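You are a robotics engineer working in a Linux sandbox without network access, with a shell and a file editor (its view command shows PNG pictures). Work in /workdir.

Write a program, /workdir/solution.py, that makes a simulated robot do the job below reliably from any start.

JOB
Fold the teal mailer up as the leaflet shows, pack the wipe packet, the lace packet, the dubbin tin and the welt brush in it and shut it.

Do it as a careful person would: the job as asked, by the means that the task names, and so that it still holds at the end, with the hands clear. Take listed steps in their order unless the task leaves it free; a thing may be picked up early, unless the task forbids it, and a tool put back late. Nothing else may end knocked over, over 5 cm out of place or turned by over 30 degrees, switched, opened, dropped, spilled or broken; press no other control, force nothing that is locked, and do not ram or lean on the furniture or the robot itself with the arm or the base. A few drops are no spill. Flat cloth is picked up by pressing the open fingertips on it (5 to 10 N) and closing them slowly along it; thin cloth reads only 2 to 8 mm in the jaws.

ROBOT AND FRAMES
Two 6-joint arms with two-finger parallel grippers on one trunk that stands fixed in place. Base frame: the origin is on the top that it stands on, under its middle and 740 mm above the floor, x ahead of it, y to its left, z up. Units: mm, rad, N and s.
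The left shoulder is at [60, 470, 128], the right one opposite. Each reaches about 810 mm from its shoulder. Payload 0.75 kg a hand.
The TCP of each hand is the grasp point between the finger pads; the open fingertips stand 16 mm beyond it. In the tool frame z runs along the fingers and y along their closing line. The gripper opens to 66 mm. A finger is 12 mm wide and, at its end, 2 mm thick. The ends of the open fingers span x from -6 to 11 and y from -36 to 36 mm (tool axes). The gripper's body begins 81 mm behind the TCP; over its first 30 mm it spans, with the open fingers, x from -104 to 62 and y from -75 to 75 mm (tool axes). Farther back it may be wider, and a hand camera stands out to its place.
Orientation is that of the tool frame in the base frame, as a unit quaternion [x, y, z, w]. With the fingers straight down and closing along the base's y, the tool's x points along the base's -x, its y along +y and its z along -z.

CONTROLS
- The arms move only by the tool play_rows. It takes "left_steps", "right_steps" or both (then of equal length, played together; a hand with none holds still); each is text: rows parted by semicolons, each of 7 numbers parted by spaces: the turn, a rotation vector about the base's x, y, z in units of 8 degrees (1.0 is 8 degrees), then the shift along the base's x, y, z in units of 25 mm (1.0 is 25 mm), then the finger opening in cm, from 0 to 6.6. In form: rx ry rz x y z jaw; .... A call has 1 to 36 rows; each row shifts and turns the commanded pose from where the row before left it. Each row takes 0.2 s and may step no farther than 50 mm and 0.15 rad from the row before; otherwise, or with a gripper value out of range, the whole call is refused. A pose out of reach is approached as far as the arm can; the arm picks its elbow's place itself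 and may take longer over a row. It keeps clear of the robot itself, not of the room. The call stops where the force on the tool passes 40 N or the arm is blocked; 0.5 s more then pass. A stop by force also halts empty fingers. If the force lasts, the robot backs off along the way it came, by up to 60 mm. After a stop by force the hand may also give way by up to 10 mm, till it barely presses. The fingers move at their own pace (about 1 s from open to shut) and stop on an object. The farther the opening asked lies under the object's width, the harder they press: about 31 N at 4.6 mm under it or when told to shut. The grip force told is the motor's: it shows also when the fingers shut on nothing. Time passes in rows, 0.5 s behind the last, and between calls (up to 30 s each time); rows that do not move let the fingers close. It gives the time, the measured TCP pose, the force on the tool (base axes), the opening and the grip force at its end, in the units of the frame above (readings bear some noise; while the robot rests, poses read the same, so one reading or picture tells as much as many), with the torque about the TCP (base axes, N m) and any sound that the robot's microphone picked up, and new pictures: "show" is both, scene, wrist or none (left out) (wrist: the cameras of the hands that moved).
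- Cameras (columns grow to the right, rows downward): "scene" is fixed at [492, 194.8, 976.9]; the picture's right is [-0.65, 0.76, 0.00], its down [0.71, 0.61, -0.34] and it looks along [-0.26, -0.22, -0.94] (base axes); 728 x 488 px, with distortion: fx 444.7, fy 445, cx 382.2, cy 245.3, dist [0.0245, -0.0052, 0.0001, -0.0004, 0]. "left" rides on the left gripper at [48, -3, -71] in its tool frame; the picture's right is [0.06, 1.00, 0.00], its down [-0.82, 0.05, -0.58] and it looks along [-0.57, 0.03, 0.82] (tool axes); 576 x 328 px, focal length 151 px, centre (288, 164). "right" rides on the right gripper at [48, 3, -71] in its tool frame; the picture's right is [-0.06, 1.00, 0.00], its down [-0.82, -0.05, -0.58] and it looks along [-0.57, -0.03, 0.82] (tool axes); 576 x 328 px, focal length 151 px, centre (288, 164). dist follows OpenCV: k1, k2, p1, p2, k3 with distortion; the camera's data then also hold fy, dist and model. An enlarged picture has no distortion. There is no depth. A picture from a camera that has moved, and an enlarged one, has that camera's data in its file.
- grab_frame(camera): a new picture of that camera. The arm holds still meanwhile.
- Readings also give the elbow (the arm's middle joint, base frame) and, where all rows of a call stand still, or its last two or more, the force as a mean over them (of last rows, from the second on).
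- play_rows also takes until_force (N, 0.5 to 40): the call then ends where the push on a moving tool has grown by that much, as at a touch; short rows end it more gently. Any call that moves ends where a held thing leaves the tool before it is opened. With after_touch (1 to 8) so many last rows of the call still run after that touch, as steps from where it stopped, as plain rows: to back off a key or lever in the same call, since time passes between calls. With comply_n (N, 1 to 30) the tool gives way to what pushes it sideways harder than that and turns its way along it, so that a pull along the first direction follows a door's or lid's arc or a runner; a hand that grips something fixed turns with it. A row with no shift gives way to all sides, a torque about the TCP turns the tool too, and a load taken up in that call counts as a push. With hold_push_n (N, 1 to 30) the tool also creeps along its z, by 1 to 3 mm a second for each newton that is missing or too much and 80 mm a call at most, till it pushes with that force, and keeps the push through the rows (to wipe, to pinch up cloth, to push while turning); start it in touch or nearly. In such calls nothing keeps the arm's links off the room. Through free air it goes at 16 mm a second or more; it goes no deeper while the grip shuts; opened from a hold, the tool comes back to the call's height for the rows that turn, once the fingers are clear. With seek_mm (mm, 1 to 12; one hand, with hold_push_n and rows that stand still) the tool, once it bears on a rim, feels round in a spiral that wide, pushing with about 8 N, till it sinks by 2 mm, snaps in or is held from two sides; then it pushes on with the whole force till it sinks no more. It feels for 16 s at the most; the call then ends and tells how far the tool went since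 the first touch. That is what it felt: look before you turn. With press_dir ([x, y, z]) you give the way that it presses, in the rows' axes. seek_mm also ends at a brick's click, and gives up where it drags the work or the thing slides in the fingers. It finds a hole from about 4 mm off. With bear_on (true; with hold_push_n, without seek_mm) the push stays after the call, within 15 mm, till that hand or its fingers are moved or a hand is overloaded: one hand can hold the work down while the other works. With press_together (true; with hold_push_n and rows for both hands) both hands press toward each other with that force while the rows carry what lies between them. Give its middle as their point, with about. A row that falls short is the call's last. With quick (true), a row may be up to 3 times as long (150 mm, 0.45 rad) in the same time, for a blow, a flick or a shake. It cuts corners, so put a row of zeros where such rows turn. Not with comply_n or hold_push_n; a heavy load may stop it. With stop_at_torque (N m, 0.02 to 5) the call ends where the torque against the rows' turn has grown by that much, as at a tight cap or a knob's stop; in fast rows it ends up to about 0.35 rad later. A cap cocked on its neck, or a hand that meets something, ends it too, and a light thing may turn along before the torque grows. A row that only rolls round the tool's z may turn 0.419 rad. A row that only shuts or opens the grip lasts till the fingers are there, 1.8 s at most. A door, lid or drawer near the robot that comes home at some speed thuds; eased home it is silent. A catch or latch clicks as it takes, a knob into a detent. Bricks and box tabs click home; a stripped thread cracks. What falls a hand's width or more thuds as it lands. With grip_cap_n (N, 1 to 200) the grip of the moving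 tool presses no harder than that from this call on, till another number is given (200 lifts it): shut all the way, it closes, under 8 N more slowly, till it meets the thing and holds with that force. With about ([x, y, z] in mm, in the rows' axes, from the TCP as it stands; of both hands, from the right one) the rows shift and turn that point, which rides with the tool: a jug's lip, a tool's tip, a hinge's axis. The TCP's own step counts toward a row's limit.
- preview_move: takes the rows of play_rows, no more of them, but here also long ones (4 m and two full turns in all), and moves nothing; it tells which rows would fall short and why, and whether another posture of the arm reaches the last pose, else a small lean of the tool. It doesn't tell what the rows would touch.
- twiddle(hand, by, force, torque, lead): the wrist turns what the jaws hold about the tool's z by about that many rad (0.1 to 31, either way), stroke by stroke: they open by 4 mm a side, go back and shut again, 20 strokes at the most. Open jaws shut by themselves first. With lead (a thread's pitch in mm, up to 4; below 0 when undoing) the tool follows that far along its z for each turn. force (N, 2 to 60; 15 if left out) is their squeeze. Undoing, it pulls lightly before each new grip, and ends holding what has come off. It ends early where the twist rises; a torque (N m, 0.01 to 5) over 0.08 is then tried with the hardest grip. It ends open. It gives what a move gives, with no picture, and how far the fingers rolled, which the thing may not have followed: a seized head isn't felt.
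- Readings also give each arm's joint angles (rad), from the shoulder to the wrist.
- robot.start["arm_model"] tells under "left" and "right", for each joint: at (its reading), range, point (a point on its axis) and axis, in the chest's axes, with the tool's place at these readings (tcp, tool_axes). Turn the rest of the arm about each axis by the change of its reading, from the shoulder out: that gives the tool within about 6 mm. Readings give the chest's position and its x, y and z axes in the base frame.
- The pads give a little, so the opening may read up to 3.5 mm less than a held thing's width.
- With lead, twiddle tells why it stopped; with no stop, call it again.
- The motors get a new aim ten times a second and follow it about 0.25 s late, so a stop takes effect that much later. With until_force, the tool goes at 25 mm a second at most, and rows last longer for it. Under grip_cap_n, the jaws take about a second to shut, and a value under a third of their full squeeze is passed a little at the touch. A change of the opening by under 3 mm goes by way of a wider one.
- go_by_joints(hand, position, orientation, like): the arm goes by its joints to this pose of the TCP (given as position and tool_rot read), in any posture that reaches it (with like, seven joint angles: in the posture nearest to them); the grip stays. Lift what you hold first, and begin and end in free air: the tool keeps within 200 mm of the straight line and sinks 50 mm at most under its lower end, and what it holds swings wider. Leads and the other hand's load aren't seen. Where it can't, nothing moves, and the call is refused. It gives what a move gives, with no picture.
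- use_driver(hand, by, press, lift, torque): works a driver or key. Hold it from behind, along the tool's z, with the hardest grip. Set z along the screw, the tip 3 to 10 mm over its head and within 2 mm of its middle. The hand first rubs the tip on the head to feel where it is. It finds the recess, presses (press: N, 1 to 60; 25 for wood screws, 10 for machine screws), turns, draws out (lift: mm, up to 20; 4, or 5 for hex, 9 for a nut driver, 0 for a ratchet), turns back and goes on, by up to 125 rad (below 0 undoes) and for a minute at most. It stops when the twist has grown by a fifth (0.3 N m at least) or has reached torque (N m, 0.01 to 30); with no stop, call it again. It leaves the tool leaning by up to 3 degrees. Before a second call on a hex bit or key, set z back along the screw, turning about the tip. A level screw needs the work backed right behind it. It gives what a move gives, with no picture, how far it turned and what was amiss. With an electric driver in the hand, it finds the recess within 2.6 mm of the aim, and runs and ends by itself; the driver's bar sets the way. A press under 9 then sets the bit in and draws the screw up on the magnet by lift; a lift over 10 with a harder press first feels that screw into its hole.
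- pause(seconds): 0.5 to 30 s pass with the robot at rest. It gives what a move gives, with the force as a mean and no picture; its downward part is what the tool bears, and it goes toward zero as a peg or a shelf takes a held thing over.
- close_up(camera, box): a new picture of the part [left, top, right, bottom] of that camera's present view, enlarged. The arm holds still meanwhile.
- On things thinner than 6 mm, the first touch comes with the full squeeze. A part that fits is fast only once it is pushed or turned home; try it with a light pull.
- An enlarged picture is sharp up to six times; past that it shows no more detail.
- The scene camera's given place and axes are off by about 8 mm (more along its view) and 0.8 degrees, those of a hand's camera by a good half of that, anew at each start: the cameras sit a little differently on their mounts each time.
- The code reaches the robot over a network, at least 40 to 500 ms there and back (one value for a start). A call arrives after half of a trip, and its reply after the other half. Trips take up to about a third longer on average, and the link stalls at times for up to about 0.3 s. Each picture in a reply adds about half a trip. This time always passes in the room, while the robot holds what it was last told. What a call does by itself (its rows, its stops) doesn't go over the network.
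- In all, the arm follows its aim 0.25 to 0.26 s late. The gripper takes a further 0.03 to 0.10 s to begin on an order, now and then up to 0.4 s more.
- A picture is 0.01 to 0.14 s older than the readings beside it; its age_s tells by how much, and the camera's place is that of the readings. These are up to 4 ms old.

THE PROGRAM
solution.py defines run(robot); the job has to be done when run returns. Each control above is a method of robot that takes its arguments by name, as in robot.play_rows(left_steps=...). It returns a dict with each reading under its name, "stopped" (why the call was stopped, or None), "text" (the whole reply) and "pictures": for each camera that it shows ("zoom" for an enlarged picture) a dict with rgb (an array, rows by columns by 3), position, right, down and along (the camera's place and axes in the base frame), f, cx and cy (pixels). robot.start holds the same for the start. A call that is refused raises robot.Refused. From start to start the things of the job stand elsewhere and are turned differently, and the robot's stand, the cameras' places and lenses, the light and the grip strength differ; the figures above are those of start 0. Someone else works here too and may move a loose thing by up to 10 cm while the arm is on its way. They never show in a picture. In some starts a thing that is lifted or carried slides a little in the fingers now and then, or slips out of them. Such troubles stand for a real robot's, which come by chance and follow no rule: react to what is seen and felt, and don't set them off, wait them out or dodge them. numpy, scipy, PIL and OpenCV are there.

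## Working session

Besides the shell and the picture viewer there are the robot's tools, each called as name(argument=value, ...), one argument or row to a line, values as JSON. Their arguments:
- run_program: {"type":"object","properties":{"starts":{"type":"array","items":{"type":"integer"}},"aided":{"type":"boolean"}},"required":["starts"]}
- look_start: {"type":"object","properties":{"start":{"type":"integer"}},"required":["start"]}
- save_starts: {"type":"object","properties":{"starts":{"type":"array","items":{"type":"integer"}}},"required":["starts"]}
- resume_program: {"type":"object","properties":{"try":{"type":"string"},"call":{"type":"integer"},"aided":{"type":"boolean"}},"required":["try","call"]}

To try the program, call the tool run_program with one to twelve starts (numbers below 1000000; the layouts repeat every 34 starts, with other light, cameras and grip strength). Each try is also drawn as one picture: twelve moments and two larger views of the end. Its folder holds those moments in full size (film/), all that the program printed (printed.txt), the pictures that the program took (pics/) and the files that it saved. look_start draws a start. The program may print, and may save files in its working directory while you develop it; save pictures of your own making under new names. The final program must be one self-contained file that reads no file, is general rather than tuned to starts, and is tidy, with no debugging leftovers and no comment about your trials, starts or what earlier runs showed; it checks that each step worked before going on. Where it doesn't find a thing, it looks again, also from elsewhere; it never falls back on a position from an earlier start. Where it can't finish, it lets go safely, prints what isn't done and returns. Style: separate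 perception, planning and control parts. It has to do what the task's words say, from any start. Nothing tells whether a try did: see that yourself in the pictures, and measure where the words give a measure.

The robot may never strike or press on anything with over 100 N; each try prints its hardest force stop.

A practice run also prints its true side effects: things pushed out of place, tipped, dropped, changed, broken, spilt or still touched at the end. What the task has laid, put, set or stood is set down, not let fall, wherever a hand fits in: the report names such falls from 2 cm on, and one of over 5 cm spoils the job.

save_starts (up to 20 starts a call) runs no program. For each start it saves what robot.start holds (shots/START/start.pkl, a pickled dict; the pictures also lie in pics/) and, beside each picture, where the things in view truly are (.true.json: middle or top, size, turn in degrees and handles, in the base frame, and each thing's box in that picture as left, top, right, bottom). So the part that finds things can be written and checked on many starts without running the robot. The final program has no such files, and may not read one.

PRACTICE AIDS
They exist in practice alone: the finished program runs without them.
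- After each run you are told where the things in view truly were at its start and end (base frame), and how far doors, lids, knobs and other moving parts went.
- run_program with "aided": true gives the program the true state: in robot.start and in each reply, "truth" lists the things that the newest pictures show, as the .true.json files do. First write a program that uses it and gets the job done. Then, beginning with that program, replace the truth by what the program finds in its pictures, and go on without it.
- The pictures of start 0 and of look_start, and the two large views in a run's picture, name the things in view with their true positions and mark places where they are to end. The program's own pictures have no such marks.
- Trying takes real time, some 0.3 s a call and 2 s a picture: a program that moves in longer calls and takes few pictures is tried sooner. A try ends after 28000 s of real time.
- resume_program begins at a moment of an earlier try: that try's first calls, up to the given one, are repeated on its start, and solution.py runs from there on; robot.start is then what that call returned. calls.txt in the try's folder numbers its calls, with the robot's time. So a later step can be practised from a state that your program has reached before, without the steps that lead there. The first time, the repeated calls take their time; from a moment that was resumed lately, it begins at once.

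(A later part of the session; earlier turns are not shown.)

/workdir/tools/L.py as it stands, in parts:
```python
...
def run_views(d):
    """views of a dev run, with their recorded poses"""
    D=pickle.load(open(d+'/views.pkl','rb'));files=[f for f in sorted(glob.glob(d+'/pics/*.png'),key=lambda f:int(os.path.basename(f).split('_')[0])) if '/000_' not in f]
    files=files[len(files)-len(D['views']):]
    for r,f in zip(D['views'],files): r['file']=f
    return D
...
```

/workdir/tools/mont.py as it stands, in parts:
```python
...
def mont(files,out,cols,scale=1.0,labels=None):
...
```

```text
truly, parts that move: teal mailer right front ear turns from 90 (shut) to 0 (open) degrees: -0 at the start, -77.2 to 142.4 on the way, 89.5 at the end; teal mailer left inner wall turns from 90 (shut) to 0 (open) degrees: 0 at the start, 0 to 111.1 on the way, 90.7 at the end; teal mailer left wall top turns from 90 (shut) to 0 (open) degrees: 0 at the start, 0 to 88.7 on the way, 88.6 at the end; teal mailer left front ear turns from 90 (shut) to 0 (open) degrees: -0 at the start, -77.2 to 141 on the way, 89.5 at the end; teal mailer right wall top turns from 90 (shut) to 0 (open) degrees: 0 at the start, 0 to 96.6 on the way, 88.7 at the end; teal mailer left outer wall turns from 90 (shut) to 0 (open) degrees: -0 at the start, -0 to 90.1 on the way, 89.5 at the end; teal mailer right outer wall turns from 90 (shut) to 0 (open) degrees: -0 at the start, -0 to 90.2 on the way, 89.5 at the end; teal mailer right inner wall turns from 90 (shut) to 0 (open) degrees: 0 at the start, 0 to 108.3 on the way, 90.6 at the end

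start 16: the program ran to its end; ended at 1086 s after 635 calls; force stops 0; side effects: none; picture: runs/070_start16/film.png
truly, at the start (base frame, mm): teal mailer middle [207.0, 59.0, 2.0], turned 118.0 degrees; wipe packet middle [160.0, 342.0, 9.0], turned -99.0 degrees; teal mailer inside top [203.0, 57.0, 3.0], turned 118.0 degrees; lace packet middle [214.0, 489.0, 9.0], turned -102.0 degrees; dubbin tin middle [289.0, -224.0, 9.0], turned -122.0 degrees; welt brush middle [97.0, -250.0, 10.0], turned -26.0 degrees; teal mailer right front ear middle [227.0, 207.0, 2.0], turned to -0.0 degrees (shut 90.0, open 0.0); teal mailer front wall middle [285.0, 101.0, 2.0], turned to 0.0 degrees (shut 90.0, open 0.0); teal mailer right inner wall middle [114.0, 231.0, 2.0], turned to 0.0 degrees (shut 90.0, open 0.0); teal mailer right wall top middle [129.0, 202.0, 2.0], turned to 0.0 degrees (shut 90.0, open 0.0); teal mailer right outer wall middle [146.0, 172.0, 2.0], turned to -0.0 degrees (shut 90.0, open 0.0); teal mailer left inner wall middle [300.0, -114.0, 2.0], turned to 0.0 degrees (shut 90.0, open 0.0); teal mailer left wall top middle [284.0, -85.0, 2.0], turned to 0.0 degrees (shut 90.0, open 0.0)
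truly, at the end (base frame, mm): teal mailer middle [184.0, 12.0, 2.0], turned 85.0 degrees; dubbin tin middle [176.0, -15.0, 29.0], turned -141.0 degrees; teal mailer right wall top middle [192.0, 107.0, 63.0], turned to 89.1 degrees (shut 90.0, open 0.0); teal mailer left wall top middle [176.0, -82.0, 63.0], turned to 88.8 degrees (shut 90.0, open 0.0); teal mailer right outer wall middle [192.0, 111.0, 32.0], turned to 89.5 degrees (shut 90.0, open 0.0); teal mailer right back ear middle [156.0, 110.0, 33.0], turned to 89.5 degrees (shut 90.0, open 0.0); teal mailer right lid wing middle [184.0, 100.0, 37.0], turned to 89.0 degrees (shut 90.0, open 0.0); teal mailer right inner wall middle [192.0, 104.0, 33.0], turned to 90.2 degrees (shut 90.0, open 0.0); teal mailer right front ear middle [227.0, 104.0, 33.0], turned to 89.5 degrees (shut 90.0, open 0.0); teal mailer left front ear middle [211.0, -85.0, 33.0], turned to 89.5 degrees (shut 90.0, open 0.0); teal mailer left outer wall middle [175.0, -86.0, 32.0], turned to 89.5 degrees (shut 90.0, open 0.0); teal mailer left inner wall middle [176.0, -79.0, 33.0], turned to 90.6 degrees (shut 90.0, open 0.0); teal mailer left lid wing middle [169.0, -74.0, 37.0], turned to 89.0 degrees (shut 90.0, open 0.0); teal mailer left back ear middle [140.0, -79.0, 33.0], turned to 89.5 degrees (shut 90.0, open 0.0); teal mailer lid middle [176.0, 13.0, 60.0], turned to 98.0 degrees (shut 90.0, open 0.0); teal mailer back wall middle [122.0, 18.0, 32.0], turned to 84.3 degrees (shut 90.0, open 0.0)
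truly, parts that move: teal mailer right front ear turns from 90 (shut) to 0 (open) degrees: -0 at the start, -77.8 to 134 on the way, 89.5 at the end; teal mailer front wall turns from 90 (shut) to 0 (open) degrees: 0 at the start, 0 to 161.2 on the way, 84.9 at the end; teal mailer right inner wall turns from 90 (shut) to 0 (open) degrees: 0 at the start, 0 to 106.5 on the way, 90.2 at the end; teal mailer right wall top turns from 90 (shut) to 0 (open) degrees: 0 at the start, 0 to 89.2 on the way, 89.1 at the end; teal mailer right outer wall turns from 90 (shut) to 0 (open) degrees: -0 at the start, -0 to 90.4 on the way, 89.5 at the end; teal mailer left inner wall turns from 90 (shut) to 0 (open) degrees: 0 at the start, 0 to 110.9 on the way, 90.6 at the end; teal mailer left wall top turns from 90 (shut) to 0 (open) degrees: 0 at the start, 0 to 89 on the way, 88.8 at the end; teal mailer right back ear turns from 90 (shut) to 0 (open) degrees: 0 at the start, 0 to 90 on the way, 89.5 at the end

start 23: the program ran to its end; ended at 1181 s after 607 calls; force stops 0; side effects: none; picture: runs/070_start23/film.png
truly, at the start (base frame, mm): teal mailer middle [228.0, 7.0, 2.0], turned 88.0 degrees; wipe packet middle [173.0, 325.0, 9.0], turned 32.0 degrees; teal mailer inside top [224.0, 7.0, 3.0], turned 88.0 degrees; lace packet middle [69.0, 249.0, 9.0], turned -11.0 degrees; dubbin tin middle [171.0, -372.0, 9.0], turned -29.0 degrees; welt brush middle [247.0, -301.0, 10.0], turned 85.0 degrees; teal mailer left front ear middle [313.0, -117.0, 2.0], turned to -0.0 degrees (shut 90.0, open 0.0); teal mailer right front ear middle [320.0, 125.0, 2.0], turned to -0.0 degrees (shut 90.0, open 0.0); teal mailer left inner wall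 middle [222.0, -190.0, 2.0], turned to 0.0 degrees (shut 90.0, open 0.0); teal mailer front wall middle [317.0, 4.0, 2.0], turned to 0.0 degrees (shut 90.0, open 0.0); teal mailer left wall top middle [223.0, -156.0, 2.0], turned to 0.0 degrees (shut 90.0, open 0.0); teal mailer left outer wall middle [224.0, -122.0, 2.0], turned to -0.0 degrees (shut 90.0, open 0.0); teal mailer right outer wall middle [232.0, 135.0, 2.0], turned to -0.0 degrees (shut 90.0, open 0.0); teal mailer right wall top middle [233.0, 169.0, 2.0], turned to 0.0 degrees (shut 90.0, open 0.0); teal mailer right inner wall middle [234.0, 203.0, 2.0], turned to 0.0 degrees (shut 90.0, open 0.0); teal mailer right back ear middle [143.0, 130.0, 2.0], turned to 0.0 degrees (shut 90.0, open 0.0)
truly, at the end (base frame, mm): teal mailer middle [175.0, 5.0, 2.0], turned 86.0 degrees; lace packet middle [172.0, 36.0, 12.0], turned -4.0 degrees; teal mailer right wall top middle [181.0, 100.0, 63.0], turned to 88.5 degrees (shut 90.0, open 0.0); teal mailer left wall top middle [169.0, -90.0, 63.0], turned to 88.3 degrees (shut 90.0, open 0.0); teal mailer right outer wall middle [181.0, 103.0, 32.0], turned to 89.5 degrees (shut 90.0, open 0.0); teal mailer right front ear middle [216.0, 98.0, 33.0], turned to 89.5 degrees (shut 90.0, open 0.0); teal mailer left front ear middle [204.0, -92.0, 33.0], turned to 89.5 degrees (shut 90.0, open 0.0); teal mailer right lid wing middle [173.0, 93.0, 37.0], turned to 89.0 degrees (shut 90.0, open 0.0); teal mailer right inner wall middle [181.0, 96.0, 33.0], turned to 90.8 degrees (shut 90.0, open 0.0); teal mailer left outer wall middle [168.0, -93.0, 32.0], turned to 89.5 degrees (shut 90.0, open 0.0); teal mailer right back ear middle [145.0, 102.0, 33.0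], turned to 89.5 degrees (shut 90.0, open 0.0); teal mailer left inner wall middle [169.0, -86.0, 33.0], turned to 91.0 degrees (shut 90.0, open 0.0); teal mailer left lid wing middle [161.0, -82.0, 37.0], turned to 89.0 degrees (shut 90.0, open 0.0); teal mailer left back ear middle [133.0, -88.0, 33.0], turned to 89.5 degrees (shut 90.0, open 0.0); teal mailer lid middle [167.0, 5.0, 60.0], turned to 98.1 degrees (shut 90.0, open 0.0); teal mailer tuck flap middle [227.0, 2.0, 31.0], turned to 80.6 degrees (shut 90.0, open 0.0)
truly, parts that move: teal mailer left front ear turns from 90 (shut) to 0 (open) degrees: -0 at the start, -76.4 to 142 on the way, 89.5 at the end; teal mailer right front ear turns from 90 (shut) to 0 (open) degrees: -0 at the start, -76.4 to 133 on the way, 89.5 at the end; teal mailer left inner wall turns from 90 (shut) to 0 (open) degrees: 0 at the start, 0 to 111 on the way, 91 at the end; teal mailer front wall turns from 90 (shut) to 0 (open) degrees: 0 at the start, 0 to 160.9 on the way, 85.5 at the end; teal mailer left wall top turns from 90 (shut) to 0 (open) degrees: 0 at the start, 0 to 88.8 on the way, 88.3 at the end; teal mailer left outer wall turns from 90 (shut) to 0 (open) degrees: -0 at the start, -0 to 90.1 on the way, 89.5 at the end; teal mailer right outer wall turns from 90 (shut) to 0 (open) degrees: -0 at the start, -0 to 90.3 on the way, 89.5 at the end; teal mailer right wall top turns from 90 (shut) to 0 (open) degrees: 0 at the start, 0 to 92.8 on the way, 88.5 at the end

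start 31: the program ran to its end; ended at 1191 s after 627 calls; force stops 0; side effects: none; picture: runs/070_start31/film.png
truly, at the start (base frame, mm): teal mailer middle [232.0, 52.0, 2.0], turned 77.0 degrees; wipe packet middle [196.0, 391.0, 9.0], turned -129.0 degrees; teal mailer inside top [228.0, 53.0, 3.0], turned 77.0 degrees; lace packet middle [307.0, 376.0, 9.0], turned 51.0 degrees; dubbin tin middle [240.0, -291.0, 9.0], turned 13.0 degrees; welt brush middle [123.0, -341.0, 10.0], turned 153.0 degrees; teal mailer left front ear middle [290.0, -86.0, 2.0], turned to -0.0 degrees (shut 90.0, open 0.0); teal mailer right front ear middle [346.0, 150.0, 2.0], turned to -0.0 degrees (shut 90.0, open 0.0); teal mailer front wall middle [319.0, 32.0, 2.0], turned to 0.0 degrees (shut 90.0, open 0.0); teal mailer right inner wall middle [277.0, 243.0, 2.0], turned to 0.0 degrees (shut 90.0, open 0.0); teal mailer right wall top middle [269.0, 211.0, 2.0], turned to 0.0 degrees (shut 90.0, open 0.0); teal mailer right outer wall middle [262.0, 178.0, 2.0], turned to -0.0 degrees (shut 90.0, open 0.0); teal mailer left outer wall middle [203.0, -73.0, 2.0], turned to -0.0 degrees (shut 90.0, open 0.0); teal mailer left wall top middle [195.0, -106.0, 2.0], turned to 0.0 degrees (shut 90.0, open 0.0); teal mailer left inner wall middle [187.0, -139.0, 2.0], turned to 0.0 degrees (shut 90.0, open 0.0); teal mailer right back ear middle [174.0, 190.0, 2.0], turned to 0.0 degrees (shut 90.0, open 0.0)
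truly, at the end (base frame, mm): teal mailer middle [181.0, -3.0, 2.0], turned 81.0 degrees; lace packet middle [180.0, 27.0, 12.0], turned -8.0 degrees; teal mailer left wall top middle [167.0, -97.0, 63.0], turned to 88.8 degrees (shut 90.0, open 0.0); teal mailer right wall top middle [195.0, 91.0, 63.0], turned to 89.0 degrees (shut 90.0, open 0.0); teal mailer left front ear middle [201.0, -102.0, 33.0], turned to 89.5 degrees (shut 90.0, open 0.0); teal mailer left outer wall middle [166.0, -101.0, 32.0], turned to 89.5 degrees (shut 90.0, open 0.0); teal mailer right outer wall middle [196.0, 94.0, 32.0], turned to 89.5 degrees (shut 90.0, open 0.0); teal mailer left inner wall middle [167.0, -94.0, 33.0], turned to 90.5 degrees (shut 90.0, open 0.0); teal mailer right back ear middle [160.0, 96.0, 33.0], turned to 89.5 degrees (shut 90.0, open 0.0); teal mailer left lid wing middle [160.0, -88.0, 37.0], turned to 89.0 degrees (shut 90.0, open 0.0); teal mailer right lid wing middle [186.0, 84.0, 37.0], turned to 89.0 degrees (shut 90.0, open 0.0); teal mailer right inner wall middle [195.0, 87.0, 33.0], turned to 90.4 degrees (shut 90.0, open 0.0); teal mailer right front ear middle [230.0, 86.0, 33.0], turned to 89.5 degrees (shut 90.0, open 0.0); teal mailer left back ear middle [131.0, -92.0, 33.0], turned to 89.5 degrees (shut 90.0, open 0.0); teal mailer lid middle [173.0, -2.0, 60.0], turned to 98.0 degrees (shut 90.0, open 0.0); teal mailer front wall middle [241.0, -12.0, 32.0], turned to 85.8 degrees (shut 90.0, open 0.0)
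truly, parts that move: teal mailer left front ear turns from 90 (shut) to 0 (open) degrees: -0 at the start, -77.8 to 134.1 on the way, 89.5 at the end; teal mailer right front ear turns from 90 (shut) to 0 (open) degrees: -0 at the start, -77.8 to 133 on the way, 89.5 at the end; teal mailer front wall turns from 90 (shut) to 0 (open) degrees: 0 at the start, 0 to 161.2 on the way, 85.8 at the end; teal mailer right inner wall turns from 90 (shut) to 0 (open) degrees: 0 at the start, 0 to 109.3 on the way, 90.4 at the end; teal mailer right wall top turns from 90 (shut) to 0 (open) degrees: 0 at the start, 0 to 97.8 on the way, 89 at the end; teal mailer right outer wall turns from 90 (shut) to 0 (open) degrees: -0 at the start, -0 to 90.2 on the way, 89.5 at the end; teal mailer left outer wall turns from 90 (shut) to 0 (open) degrees: -0 at the start, -0.2 to 90 on the way, 89.5 at the end; teal mailer left wall top turns from 90 (shut) to 0 (open) degrees: 0 at the start, 0 to 88.9 on the way, 88.8 at the end

start 13: the program ran to its end; ended at 893 s after 635 calls; force stops 0; side effects: none; picture: runs/070_start13/film.png
truly, at the start (base frame, mm): teal mailer middle [198.0, -24.0, 2.0], turned 99.0 degrees; wipe packet middle [105.0, 270.0, 9.0], turned 36.0 degrees; teal mailer inside top [194.0, -25.0, 3.0], turned 99.0 degrees; lace packet middle [298.0, 244.0, 9.0], turned -30.0 degrees; dubbin tin middle [300.0, -336.0, 9.0], turned -15.0 degrees; welt brush middle [132.0, -252.0, 10.0], turned -100.0 degrees; teal mailer left front ear middle [303.0, -131.0, 2.0], turned to -0.0 degrees (shut 90.0, open 0.0); teal mailer left wall top middle [223.0, -185.0, 2.0], turned to 0.0 degrees (shut 90.0, open 0.0); teal mailer right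 front ear middle [267.0, 109.0, 2.0], turned to -0.0 degrees (shut 90.0, open 0.0); teal mailer left inner wall middle [228.0, -218.0, 2.0], turned to 0.0 degrees (shut 90.0, open 0.0); teal mailer left outer wall middle [218.0, -152.0, 2.0], turned to -0.0 degrees (shut 90.0, open 0.0); teal mailer front wall middle [286.0, -11.0, 2.0], turned to 0.0 degrees (shut 90.0, open 0.0); teal mailer right outer wall middle [178.0, 103.0, 2.0], turned to -0.0 degrees (shut 90.0, open 0.0); teal mailer right wall top middle [173.0, 137.0, 2.0], turned to 0.0 degrees (shut 90.0, open 0.0); teal mailer right inner wall middle [168.0, 170.0, 2.0], turned to 0.0 degrees (shut 90.0, open 0.0); teal mailer left back ear middle [129.0, -157.0, 2.0], turned to 0.0 degrees (shut 90.0, open 0.0)
truly, at the end (base frame, mm): teal mailer middle [173.0, 4.0, 2.0], turned 86.0 degrees; lace packet middle [169.0, 34.0, 12.0], turned -4.0 degrees; teal mailer right wall top middle [180.0, 99.0, 63.0], turned to 89.0 degrees (shut 90.0, open 0.0); teal mailer left wall top middle [166.0, -91.0, 63.0], turned to 88.7 degrees (shut 90.0, open 0.0); teal mailer left front ear middle [201.0, -94.0, 33.0], turned to 89.5 degrees (shut 90.0, open 0.0); teal mailer right outer wall middle [180.0, 102.0, 32.0], turned to 89.5 degrees (shut 90.0, open 0.0); teal mailer left outer wall middle [166.0, -94.0, 32.0], turned to 89.5 degrees (shut 90.0, open 0.0); teal mailer right front ear middle [215.0, 96.0, 33.0], turned to 89.5 degrees (shut 90.0, open 0.0); teal mailer right inner wall middle [179.0, 95.0, 33.0], turned to 90.4 degrees (shut 90.0, open 0.0); teal mailer right lid wing middle [171.0, 92.0, 37.0], turned to 89.0 degrees (shut 90.0, open 0.0); teal mailer left inner wall middle [166.0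, -87.0, 33.0], turned to 90.6 degrees (shut 90.0, open 0.0); teal mailer right back ear middle [144.0, 101.0, 33.0], turned to 89.5 degrees (shut 90.0, open 0.0); teal mailer left lid wing middle [159.0, -83.0, 37.0], turned to 89.0 degrees (shut 90.0, open 0.0); teal mailer left back ear middle [130.0, -88.0, 33.0], turned to 89.5 degrees (shut 90.0, open 0.0); teal mailer lid middle [165.0, 4.0, 60.0], turned to 98.1 degrees (shut 90.0, open 0.0); teal mailer front wall middle [234.0, -1.0, 32.0], turned to 84.4 degrees (shut 90.0, open 0.0)
truly, parts that move: teal mailer left front ear turns from 90 (shut) to 0 (open) degrees: -0 at the start, -76.2 to 151.7 on the way, 89.5 at the end; teal mailer left wall top turns from 90 (shut) to 0 (open) degrees: 0 at the start, 0 to 88.8 on the way, 88.7 at the end; teal mailer right front ear turns from 90 (shut) to 0 (open) degrees: -0 at the start, -76.2 to 145.1 on the way, 89.5 at the end; teal mailer left inner wall turns from 90 (shut) to 0 (open) degrees: 0 at the start, 0 to 110.8 on the way, 90.6 at the end; teal mailer left outer wall turns from 90 (shut) to 0 (open) degrees: -0 at the start, -0.1 to 90 on the way, 89.5 at the end; teal mailer front wall turns from 90 (shut) to 0 (open) degrees: 0 at the start, 0 to 160.8 on the way, 84.4 at the end; teal mailer right outer wall turns from 90 (shut) to 0 (open) degrees: -0 at the start, -0 to 90.2 on the way, 89.5 at the end; teal mailer right wall top turns from 90 (shut) to 0 (open) degrees: 0 at the start, 0 to 97.4 on the way, 89 at the end
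```

```bash
cd /workdir; for d in runs/070_*; do echo == $d; grep -vE "^ |^STEP|^END" $d/log.txt | cut -c1-150; done
```

```text
== runs/070_start0
make room: the lace packet is not where it was
pack the lace packet: the lace packet does not lie where it was put
pack the lace packet: the left hand cannot reach [120. 270. 216.]
pack the lace packet: the left hand cannot reach [120. 270. 216.]
GAVE UP at 13 pack the lace packet
== runs/070_start11
DONE #655 back=84 bear+=90 bear-=90 front=86 fear+=90 fear-=90 inner+=91 inner-=91 lid=98 outer+=90 outer-=90 top+=89 top-=89 tuck=81 wing+=89 wing-=8
== runs/070_start13
DONE #635 back=84 bear+=90 bear-=90 front=84 fear+=90 fear-=90 inner+=90 inner-=91 lid=98 outer+=90 outer-=90 top+=89 top-=89 tuck=81 wing+=89 wing-=8
== runs/070_start16
DONE #635 back=84 bear+=90 bear-=90 front=85 fear+=90 fear-=90 inner+=90 inner-=91 lid=98 outer+=90 outer-=90 top+=89 top-=89 tuck=81 wing+=89 wing-=8
== runs/070_start2
make room: the left hand cannot reach [120. 270. 216.]
pack the welt brush: the welt brush is not where it was
DONE #687 back=84 bear+=90 bear-=90 front=84 fear+=90 fear-=90 inner+=90 inner-=91 lid=98 outer+=90 outer-=90 top+=89 top-=89 tuck=81 wing+=89 wing-=8
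== runs/070_start23
DONE #607 back=84 bear+=90 bear-=90 front=86 fear+=90 fear-=90 inner+=91 inner-=91 lid=98 outer+=90 outer-=90 top+=88 top-=88 tuck=81 wing+=89 wing-=8
== runs/070_start3
make room: the left hand cannot reach [120. 270. 216.]
pack the lace packet: the lace packet does not lie where it was put
pack the lace packet: the left hand cannot reach [120. 270. 216.]
pack the lace packet: the left hand cannot reach [120. 270. 216.]
GAVE UP at 13 pack the lace packet
== runs/070_start31
DONE #627 back=84 bear+=90 bear-=90 front=86 fear+=90 fear-=90 inner+=90 inner-=90 lid=98 outer+=90 outer-=90 top+=89 top-=89 tuck=81 wing+=89 wing-=8
== runs/070_start7
shut the lid: row 21 (row 21: the arm would meet the robot's body; short by 10.0 mm and 0.0 rad)
shut the lid: row 21 (row 21: the arm would meet the robot's body; short by 9.0 mm and 0.0 rad)
shut the lid: row 21 (row 21: the arm would meet the robot's body; short by 10.0 mm and 0.0 rad)
GAVE UP at 18 shut the lid
== runs/070_start8
pack the wipe packet: the wipe packet does not keep its place
DONE #734 back=84 bear+=90 bear-=90 front=84 fear+=90 fear-=90 inner+=91 inner-=91 lid=98 outer+=90 outer-=90 top+=88 top-=88 tuck=80 wing+=89 wing-=8
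```

```bash
cd /workdir && tools/sl 070 0 13 | cut -c1-200 | head -40; echo; tools/sl 070 3 13 | cut -c1-200 | head -30; echo;  tools/sl 070 7 18 | cut -c1-200 | head -30; ls runs/070_start0
```

```text
STEP 13 pack the lace packet #476 t838
 LOOK35 #479 (171 -1 -0) err(1.8 -3.8 -1.0) agree 0.90
 SPOT v148 lace packet 0.74 (299 320 0) true (295 324 9) dyaw -1 tilt 0
 SPOT v149 lace packet 0.09 (165 22 3) true (164 33 12) dyaw -1 tilt 0
pack the lace packet: the lace packet does not lie where it was put
 release:1511 #501 l(-8 30 76) e(-2 -0 -1) F(1 -1 -2) w66 | (169 3 2) 1 
 release:1511 #504 r(80 -249 191) e(-2 -0 1) F(-0 -0 0) w66
 LOOK36 #509 (171 -0 0) err(2.0 -3.4 -1.0) agree 0.89
 SPOT v153 lace packet 0.00 (126 -340 0) true (164 33 12) dyaw 30 tilt 0
 SPOT v154 lace packet 0.00 (260 90 0) true (164 33 12) dyaw 82 tilt 0
 SPOT v155 lace packet 0.00 (182 -619 0) true (164 33 12) dyaw -4 tilt 0
 SPOT v156 lace packet 0.00 (398 -597 0) true (164 33 12) dyaw 86 tilt 0
 SPOT v157 lace packet 0.00 (385 -212 0) true (164 33 12) dyaw 88 tilt 0
 SPOT v158 lace packet 0.00 (383 -580 0) true (164 33 12) dyaw 88 tilt 0
pack the lace packet: the left hand cannot reach [120. 270. 216.]
 release:1511 #518 l(109 128 198) e(-1 -2 -2) F(-2 2 -1) w66
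 release:1511 #521 r(108 -127 198) e(-0 3 -2) F(-0 -2 -1) w66
 LOOK37 #526 (171 -0 0) err(2.0 -3.2 -1.0) agree 0.87
 SPOT v162 lace packet 0.00 (128 -343 0) true (164 33 12) dyaw 33 tilt 0
 SPOT v163 lace packet 0.00 (387 253 0) true (164 33 12) dyaw 86 tilt 0
 SPOT v164 lace packet 0.00 (122 -620 0) true (164 33 12) dyaw -2 tilt 0
 SPOT v165 lace packet 0.00 (399 -597 0) true (164 33 12) dyaw 85 tilt 0
 SPOT v166 lace packet 0.00 (386 -209 0) true (164 33 12) dyaw 89 tilt 0
 SPOT v167 lace packet 0.00 (384 -581 0) true (164 33 12) dyaw -87 tilt 0
pack the lace packet: the left hand cannot reach [120. 270. 216.]
 release:1511 #535 l(110 129 199) e(1 -1 -1) F(-1 2 -2) w66
 release:1511 #538 r(110 -129 200) e(1 1 0) F(-1 -1 -1) w66
GAVE UP at 13 pack the lace packet
END t=936 real=1364=96

STEP 13 pack the lace packet #445 t766
 LOOK36 #448 (170 -1 -1) err(-2.0 -1.7 -0.6) agree 0.83
 SPOT v139 lace packet 0.72 (365 318 0) true (366 320 9) dyaw 0 tilt 0
 SPOT v140 lace packet 0.16 (164 21 3) true (165 31 12) dyaw 0 tilt 0
pack the lace packet: the lace packet does not lie where it was put
 release:1511 #470 l(-7 30 74) e(-1 -0 -3) F(0 0 -2) w66 | (172 2 2) 0 
 release:1511 #473 r(78 -250 191) e(-2 -2 1) F(0 -1 -1) w66
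 LOOK37 #478 (170 -0 -1) err(-2.0 -2.4 -0.5) agree 0.82
 SPOT v144 lace packet 0.00 (503 -598 0) true (165 31 12) dyaw 87 tilt 0
 SPOT v145 lace packet 0.00 (130 618 0) true (165 31 12) dyaw 2 tilt 0
 SPOT v146 lace packet 0.00 (147 -619 0) true (165 31 12) dyaw -1 tilt 0
 SPOT v147 lace packet 0.00 (198 -319 0) true (165 31 12) dyaw 15 tilt 0
 SPOT v148 lace packet 0.00 (251 -166 0) true (165 31 12) dyaw -66 tilt 0
 SPOT v149 lace packet 0.00 (284 -608 0) true (165 31 12) dyaw -3 tilt 0
pack the lace packet: the left hand cannot reach [120. 270. 216.]
 release:1511 #487 l(107 130 200) e(-2 -2 -0) F(-2 2 -1) w66
 release:1511 #490 r(110 -127 199) e(-1 1 -1) F(0 -2 -1) w66
 LOOK38 #495 (170 -0 -0) err(-2.1 -2.4 -0.5) agree 0.83
 SPOT v153 lace packet 0.00 (503 -598 0) true (165 31 12) dyaw 88 tilt 0
 SPOT v154 lace packet 0.00 (130 618 0) true (165 31 12) dyaw -1 tilt 0
 SPOT v155 lace packet 0.00 (148 -618 0) true (165 31 12) dyaw -1 tilt 0
 SPOT v156 lace packet 0.00 (199 -322 0) true (165 31 12) dyaw 21 tilt 0
 SPOT v157 lace packet 0.00 (247 -159 0) true (165 31 12) dyaw -67 tilt 0
 SPOT v158 lace packet 0.00 (284 -609 0) true (165 31 12) dyaw -2 tilt 0
pack the lace packet: the left hand cannot reach [120. 270. 216.]
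 release:1511 #504 l(111 133 197) e(2 2 -3) F(-2 2 -2) w66
 release:1511 #507 r(112 -130 201) e(1 -1 1) F(-2 -1 -1) w66
GAVE UP at 13 pack the lace packet
END t=859 real=1240=90

STEP 18 shut the lid #675 t918
 LOOK45 #678 (166 -3 1) err(-3.4 -2.0 0.3) agree 0.76 lid=50/26 tuck=52/51 top+=81/89 inner+=99/91 top-=81/89 inner-=99/91
 LOOK46 #681 (166 -3 1) err(-3.3 -2.0 0.3) agree 0.76 lid=50/26 tuck=52/51 top+=81/89 inner+=99/91 wing+=89/88 top-=81/89 inner-=99/91 wing-=88/88
 shut_lid:1902 #682 l(-77 63 37) e(0 0 0) F(-0 2 0) w0 lid=50
shut the lid: row 21 (row 21: the arm would meet the robot's body; short by 10.0 mm and 0.0 rad)
 release:1511 #683 l(-78 58 41) e(-1 -5 4) F(0 1 -0) w14
 release:1511 #688 r(27 -247 191) e(-0 -0 0) F(-1 0 -1) w66
 LOOK47 #694 (166 -3 1) err(-3.2 -2.0 0.2) agree 0.75 lid=50/50 tuck=52/51 top+=81/89 inner+=99/91 top-=81/89 inner-=99/91
 LOOK48 #697 (166 -3 1) err(-3.2 -2.1 0.2) agree 0.75 lid=50/50 tuck=52/51 top+=81/89 inner+=99/91 wing+=89/88 top-=81/89 inner-=99/91 wing-=88/88
 shut_lid:1902 #698 l(-76 69 23) e(0 0 0) F(-0 2 0) w0
shut the lid: row 21 (row 21: the arm would meet the robot's body; short by 9.0 mm and 0.0 rad)
 release:1511 #699 l(-77 66 25) e(-1 -3 2) F(-0 1 -1) w14
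 release:1511 #704 r(29 -247 186) e(0 -0 -1) F(1 1 0) w66
 LOOK49 #710 (166 -3 1) err(-3.2 -2.0 0.1) agree 0.75 lid=50/50 tuck=52/51 top+=81/89 inner+=99/91 top-=81/89 inner-=99/91
 LOOK50 #713 (166 -3 1) err(-3.3 -2.1 0.1) agree 0.75 lid=50/50 tuck=52/51 top+=81/89 inner+=99/91 wing+=89/88 top-=81/89 inner-=99/91 wing-=88/88
 shut_lid:1902 #714 l(-77 68 23) e(0 0 0) F(1 2 0) w0
shut the lid: row 21 (row 21: the arm would meet the robot's body; short by 10.0 mm and 0.0 rad)
 release:1511 #715 l(-78 66 24) e(-1 -3 1) F(0 0 -1) w14
 release:1511 #720 r(29 -247 186) e(-0 1 -0) F(-1 -2 -1) w66
GAVE UP at 18 shut the lid
END t=983 real=1469=106
calls.txt
film
film.png
log.txt
pics
printed.txt
solution.py
state0.pkl
state1.pkl
state10.pkl
state11.pkl
state12.pkl
state13.pkl
state2.pkl
state3.pkl
state4.pkl
state5.pkl
state6.pkl
state7.pkl
state8.pkl
state9.pkl
views.pkl
```

```bash
cd /workdir && cat tools/L.py tools/mont.py; grep -h "SPOT" runs/070_*/log.txt | awk '$0 ~ /\(/' | grep -E " (3|20)\) true" | cut -c1-120
```

```text
"""from L import * : the program's parts + helpers for offline tests"""
import sys,json,pickle,glob,time,os
sys.path[:0]=['/workdir','/workdir/tools']
for _f in sorted(glob.glob('/workdir/src/*.py')): exec(compile(open(_f).read(),_f,'exec'))
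from mont import mont
np.set_printoptions(precision=1,suppress=True,linewidth=200)
def shot(n): return pickle.load(open(f'/workdir/shots/{n}/start.pkl','rb'))
def shot_truth(n):
    T={}
    for f in glob.glob(f'/workdir/shots/{n}/pics/*.true.json'): T.update({t['name']:t for t in json.load(open(f))['things']})
    return T
def load_pic(png):
    d=json.load(open(png[:-4]+'.json'));d['rgb']=cv2.imread(png)[...,::-1].copy();return d
def run_views(d):
    """views of a dev run, with their recorded poses"""
    D=pickle.load(open(d+'/views.pkl','rb'));files=[f for f in sorted(glob.glob(d+'/pics/*.png'),key=lambda f:int(os.path.basename(f).split('_')[0])) if '/000_' not in f]
    files=files[len(files)-len(D['views']):]
    for r,f in zip(D['views'],files): r['file']=f
    return D
def view_of(r):
    v=View(load_pic(r['file']));v.pose=r['pose'];return v
import sys,cv2,numpy as np
def mont(files,out,cols,scale=1.0,labels=None):
    ims=[cv2.imread(f) if isinstance(f,str) else f for f in files]
    ims=[cv2.resize(i,None,fx=scale,fy=scale,interpolation=cv2.INTER_AREA if scale<1 else cv2.INTER_CUBIC) for i in ims]
    h=max(i.shape[0] for i in ims);w=max(i.shape[1] for i in ims)
    rows=(len(ims)+cols-1)//cols
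    M=np.zeros((rows*h,cols*w,3),np.uint8)
    for k,i in enumerate(ims):
        r,c=divmod(k,cols);M[r*h:r*h+i.shape[0],c*w:c*w+i.shape[1]]=i
        l=labels[k] if labels else (files[k][-28:] if isinstance(files[k],str) else str(k))
        cv2.putText(M,l,(c*w+4,r*h+14),0,0.45,(0,0,0),3);cv2.putText(M,l,(c*w+4,r*h+14),0,0.45,(0,255,255),1)
    cv2.imwrite(out,M)
if __name__=='__main__':
    mont(sys.argv[4:],sys.argv[1],int(sys.argv[2]),float(sys.argv[3]))
 SPOT v144 wipe packet 0.91 (164 -42 3) true (162 -28 12) dyaw 0 tilt 0
 SPOT v149 lace packet 0.09 (165 22 3) true (164 33 12) dyaw -1 tilt 0
 SPOT v152 wipe packet 0.91 (163 -32 3) true (166 -30 12) dyaw 0 tilt 0
 SPOT v157 lace packet 0.87 (161 36 3) true (165 30 12) dyaw 0 tilt 0
 SPOT v162 dubbin tin 0.52 (166 -30 20) true (168 -30 29) dyaw 3 tilt 0
 SPOT v169 welt brush 0.81 (167 29 20) true (169 29 30) dyaw 1 tilt 0
 SPOT v140 wipe packet 0.91 (168 -29 3) true (170 -26 12) dyaw 0 tilt 0
 SPOT v145 lace packet 0.84 (165 30 3) true (168 32 12) dyaw 0 tilt 0
 SPOT v150 dubbin tin 0.45 (163 -28 20) true (167 -27 29) dyaw 15 tilt 0
 SPOT v155 welt brush 0.84 (166 32 20) true (169 33 30) dyaw 1 tilt 0
 SPOT v157 wipe packet 0.90 (169 -20 3) true (169 -28 12) dyaw -2 tilt 0
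 SPOT v164 lace packet 0.83 (165 32 3) true (164 35 12) dyaw -1 tilt 0
 SPOT v169 dubbin tin 0.54 (169 -28 20) true (169 -26 29) dyaw -45 tilt 0
 SPOT v174 welt brush 0.83 (170 32 20) true (169 33 30) dyaw 0 tilt 0
 SPOT v148 wipe packet 0.94 (169 -19 3) true (173 -29 12) dyaw 1 tilt 0
 SPOT v155 lace packet 0.83 (168 24 3) true (171 33 12) dyaw 0 tilt 0
 SPOT v160 dubbin tin 0.57 (173 -28 20) true (174 -28 29) dyaw -13 tilt 0
 SPOT v174 welt brush 0.87 (170 34 20) true (172 32 30) dyaw -1 tilt 0
 SPOT v133 wipe packet 0.90 (167 -20 3) true (168 -28 12) dyaw 0 tilt 0
 SPOT v138 lace packet 0.84 (167 40 3) true (169 33 12) dyaw 0 tilt 0
 SPOT v143 dubbin tin 0.52 (168 -27 20) true (168 -27 29) dyaw 74 tilt 0
 SPOT v148 welt brush 0.82 (166 33 20) true (167 32 30) dyaw 0 tilt 0
 SPOT v135 wipe packet 0.89 (163 -42 3) true (165 -30 12) dyaw 0 tilt 0
 SPOT v140 lace packet 0.16 (164 21 3) true (165 31 12) dyaw 0 tilt 0
 SPOT v137 wipe packet 0.91 (169 -42 3) true (173 -32 12) dyaw 0 tilt 0
 SPOT v142 lace packet 0.80 (168 37 3) true (171 29 12) dyaw -1 tilt 0
 SPOT v147 dubbin tin 0.50 (169 -30 20) true (171 -33 29) dyaw 3 tilt 0
 SPOT v154 welt brush 0.83 (166 31 20) true (169 28 30) dyaw 1 tilt 0
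 SPOT v139 wipe packet 0.94 (173 -30 3) true (177 -28 12) dyaw 0 tilt 0
 SPOT v152 lace packet 0.86 (169 21 3) true (173 31 12) dyaw -1 tilt 0
 SPOT v157 dubbin tin 0.59 (166 -32 20) true (170 -31 29) dyaw 65 tilt 0
 SPOT v162 welt brush 0.83 (169 30 20) true (172 32 30) dyaw 0 tilt 0
 SPOT v155 wipe packet 0.93 (167 -31 3) true (170 -29 12) dyaw -1 tilt 0
 SPOT v160 lace packet 0.84 (168 20 3) true (170 32 12) dyaw -1 tilt 0
 SPOT v165 dubbin tin 0.54 (172 -30 20) true (175 -27 29) dyaw 12 tilt 0
 SPOT v170 welt brush 0.85 (167 28 20) true (169 30 30) dyaw -1 tilt 0
```

```bash
cd /workdir && cat > tools/b.py <<'E'
from L import *
fs=[]
for d,ids in (('runs/070_start0',(144,149)),('runs/070_start3',(135,140)),('runs/070_start7',(152,157,162,167)),('runs/070_start31',(137,142,147,154))):
    D=run_views(d)
    for i in ids: fs.append(D['views'][i]['file'])
mont(fs,'/workdir/view/m.png',4,0.62)
E
cd tools && python3 b.py
```

```text
Traceback (most recent call last):
  File "/workdir/tools/b.py", line 4, in <module>
    D=run_views(d)
  File "/workdir/tools/L.py", line 16, in run_views
    D=pickle.load(open(d+'/views.pkl','rb'));files=[f for f in sorted(glob.glob(d+'/pics/*.png'),key=lambda f:int(os.path.basename(f).split('_')[0])) if '/000_' not in f]
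                  ~~~~^^^^^^^^^^^^^^^^^^^^^
FileNotFoundError: [Errno 2] No such file or directory: 'runs/070_start0/views.pkl'
```

View /workdir/view/m.png

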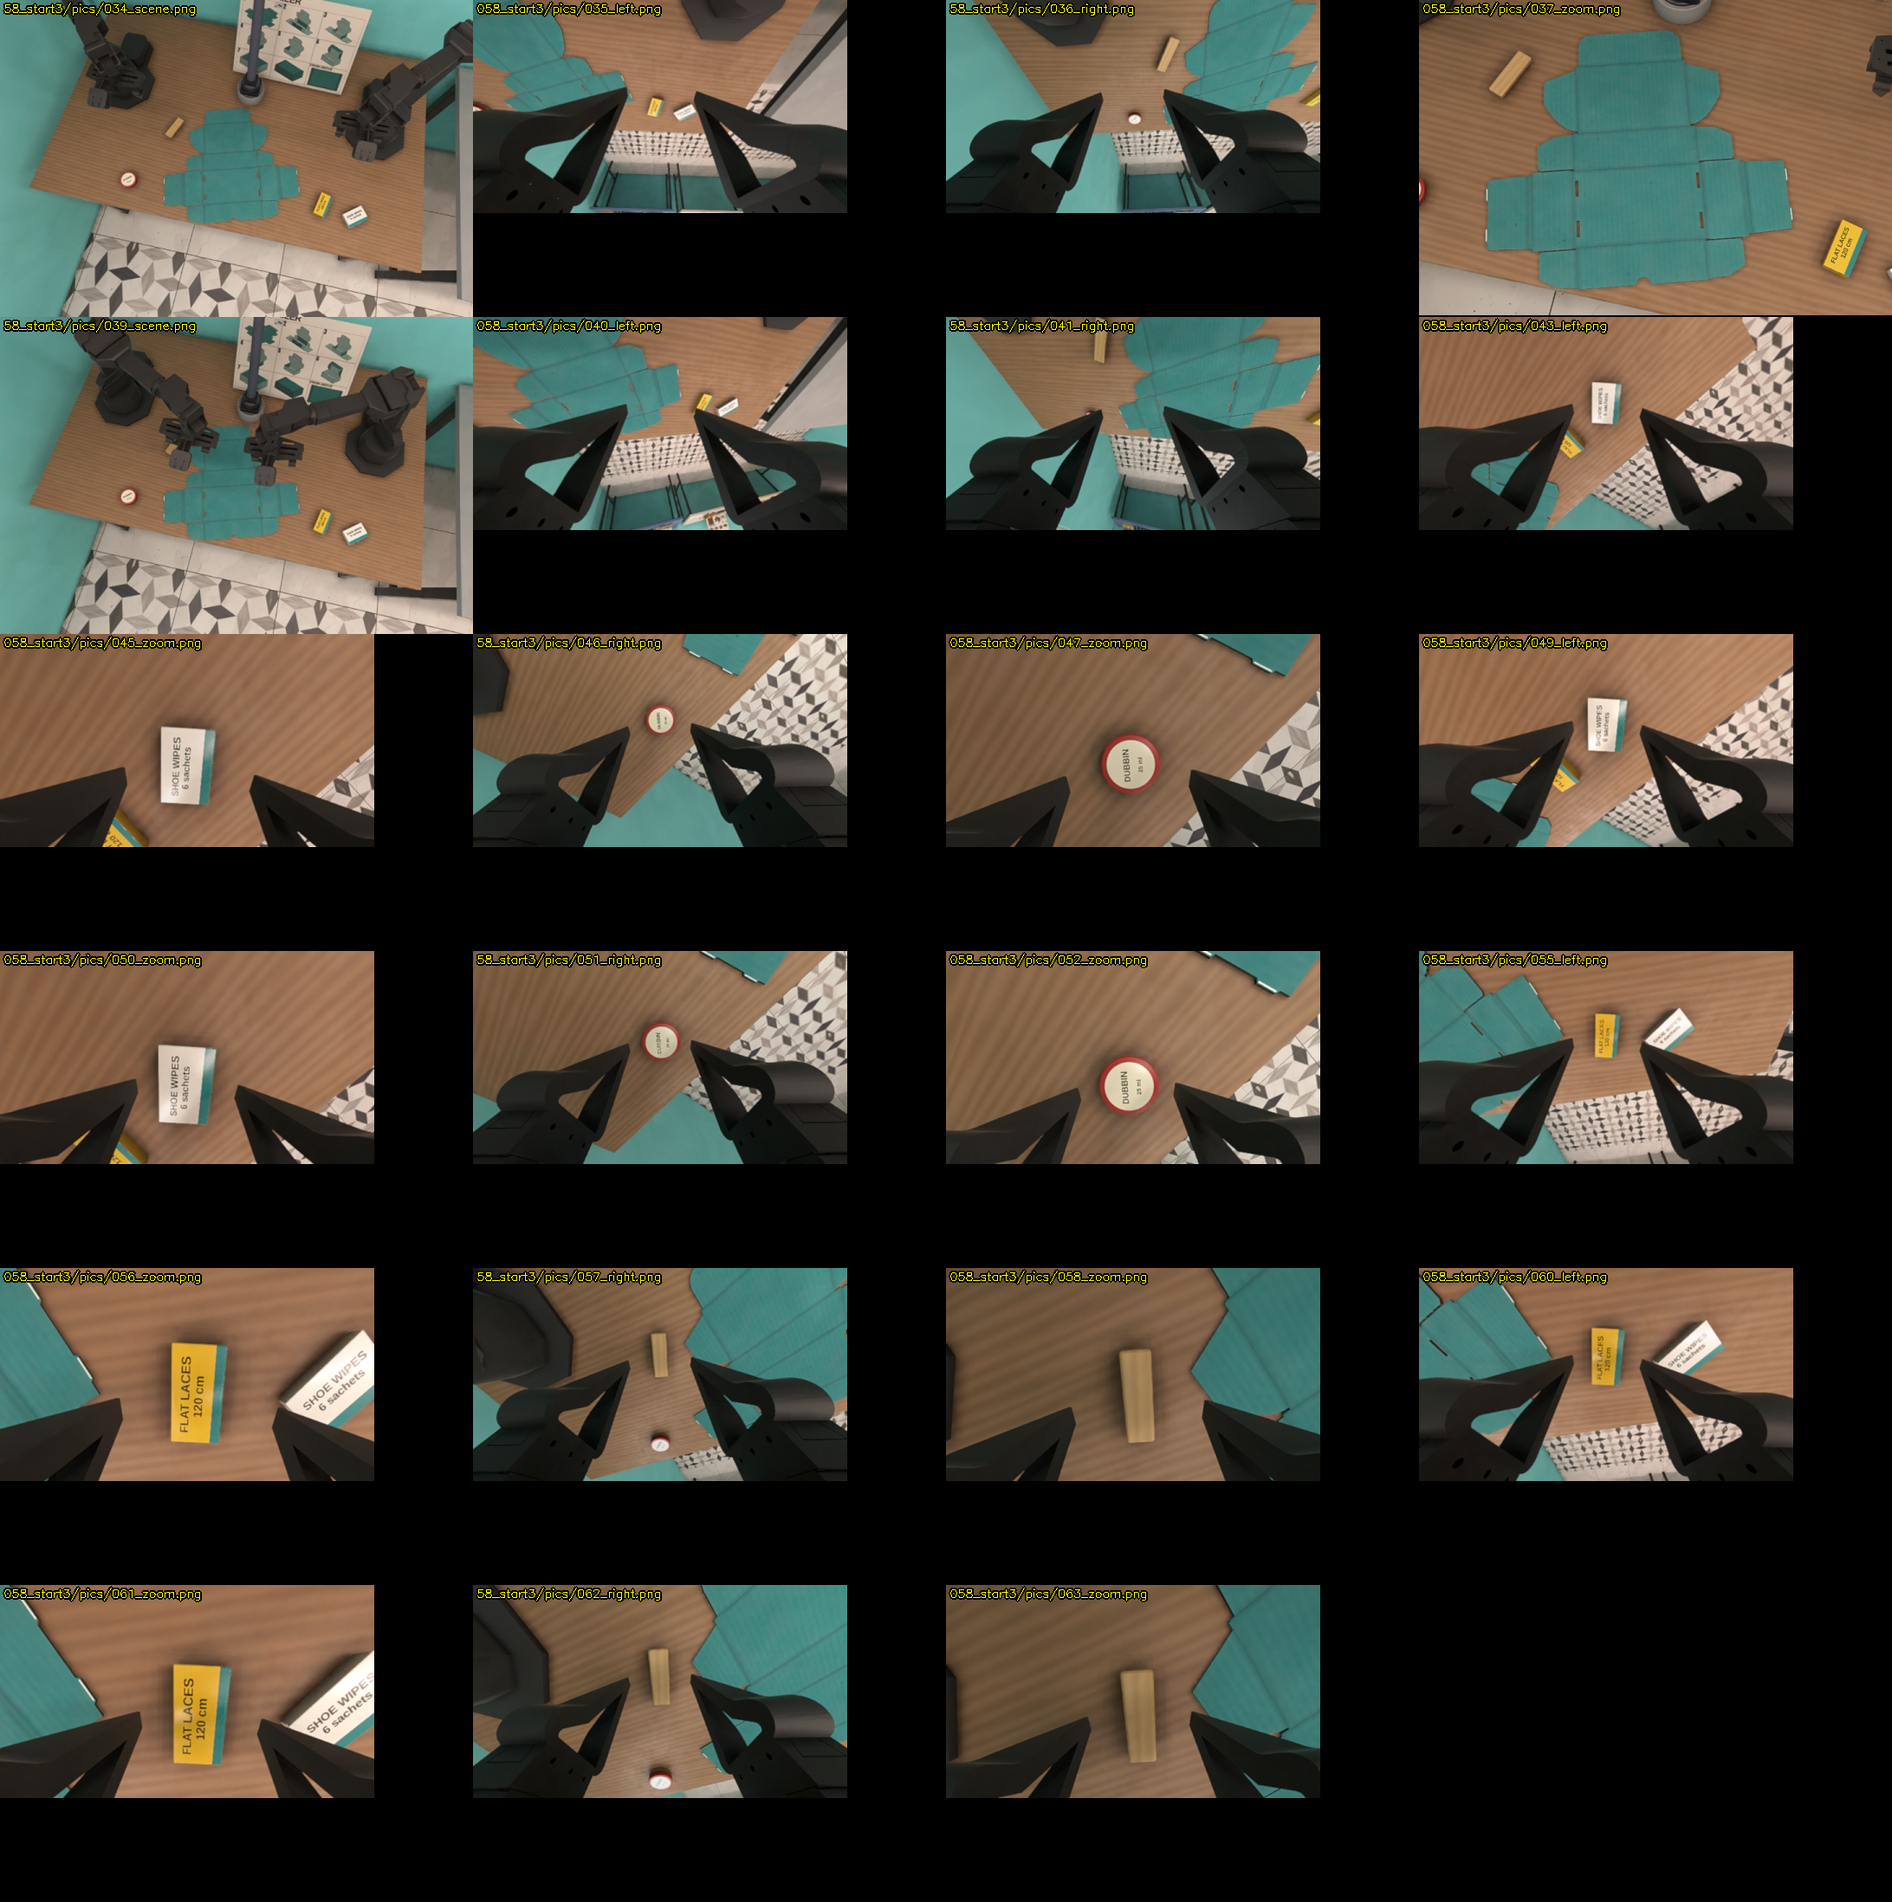

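```bash
cd /workdir && sed -i "s#D=run_views(d)#D=run_views('/workdir/'+d)#" tools/b.py && cd tools && python3 b.py
```

```text
(no output)
```

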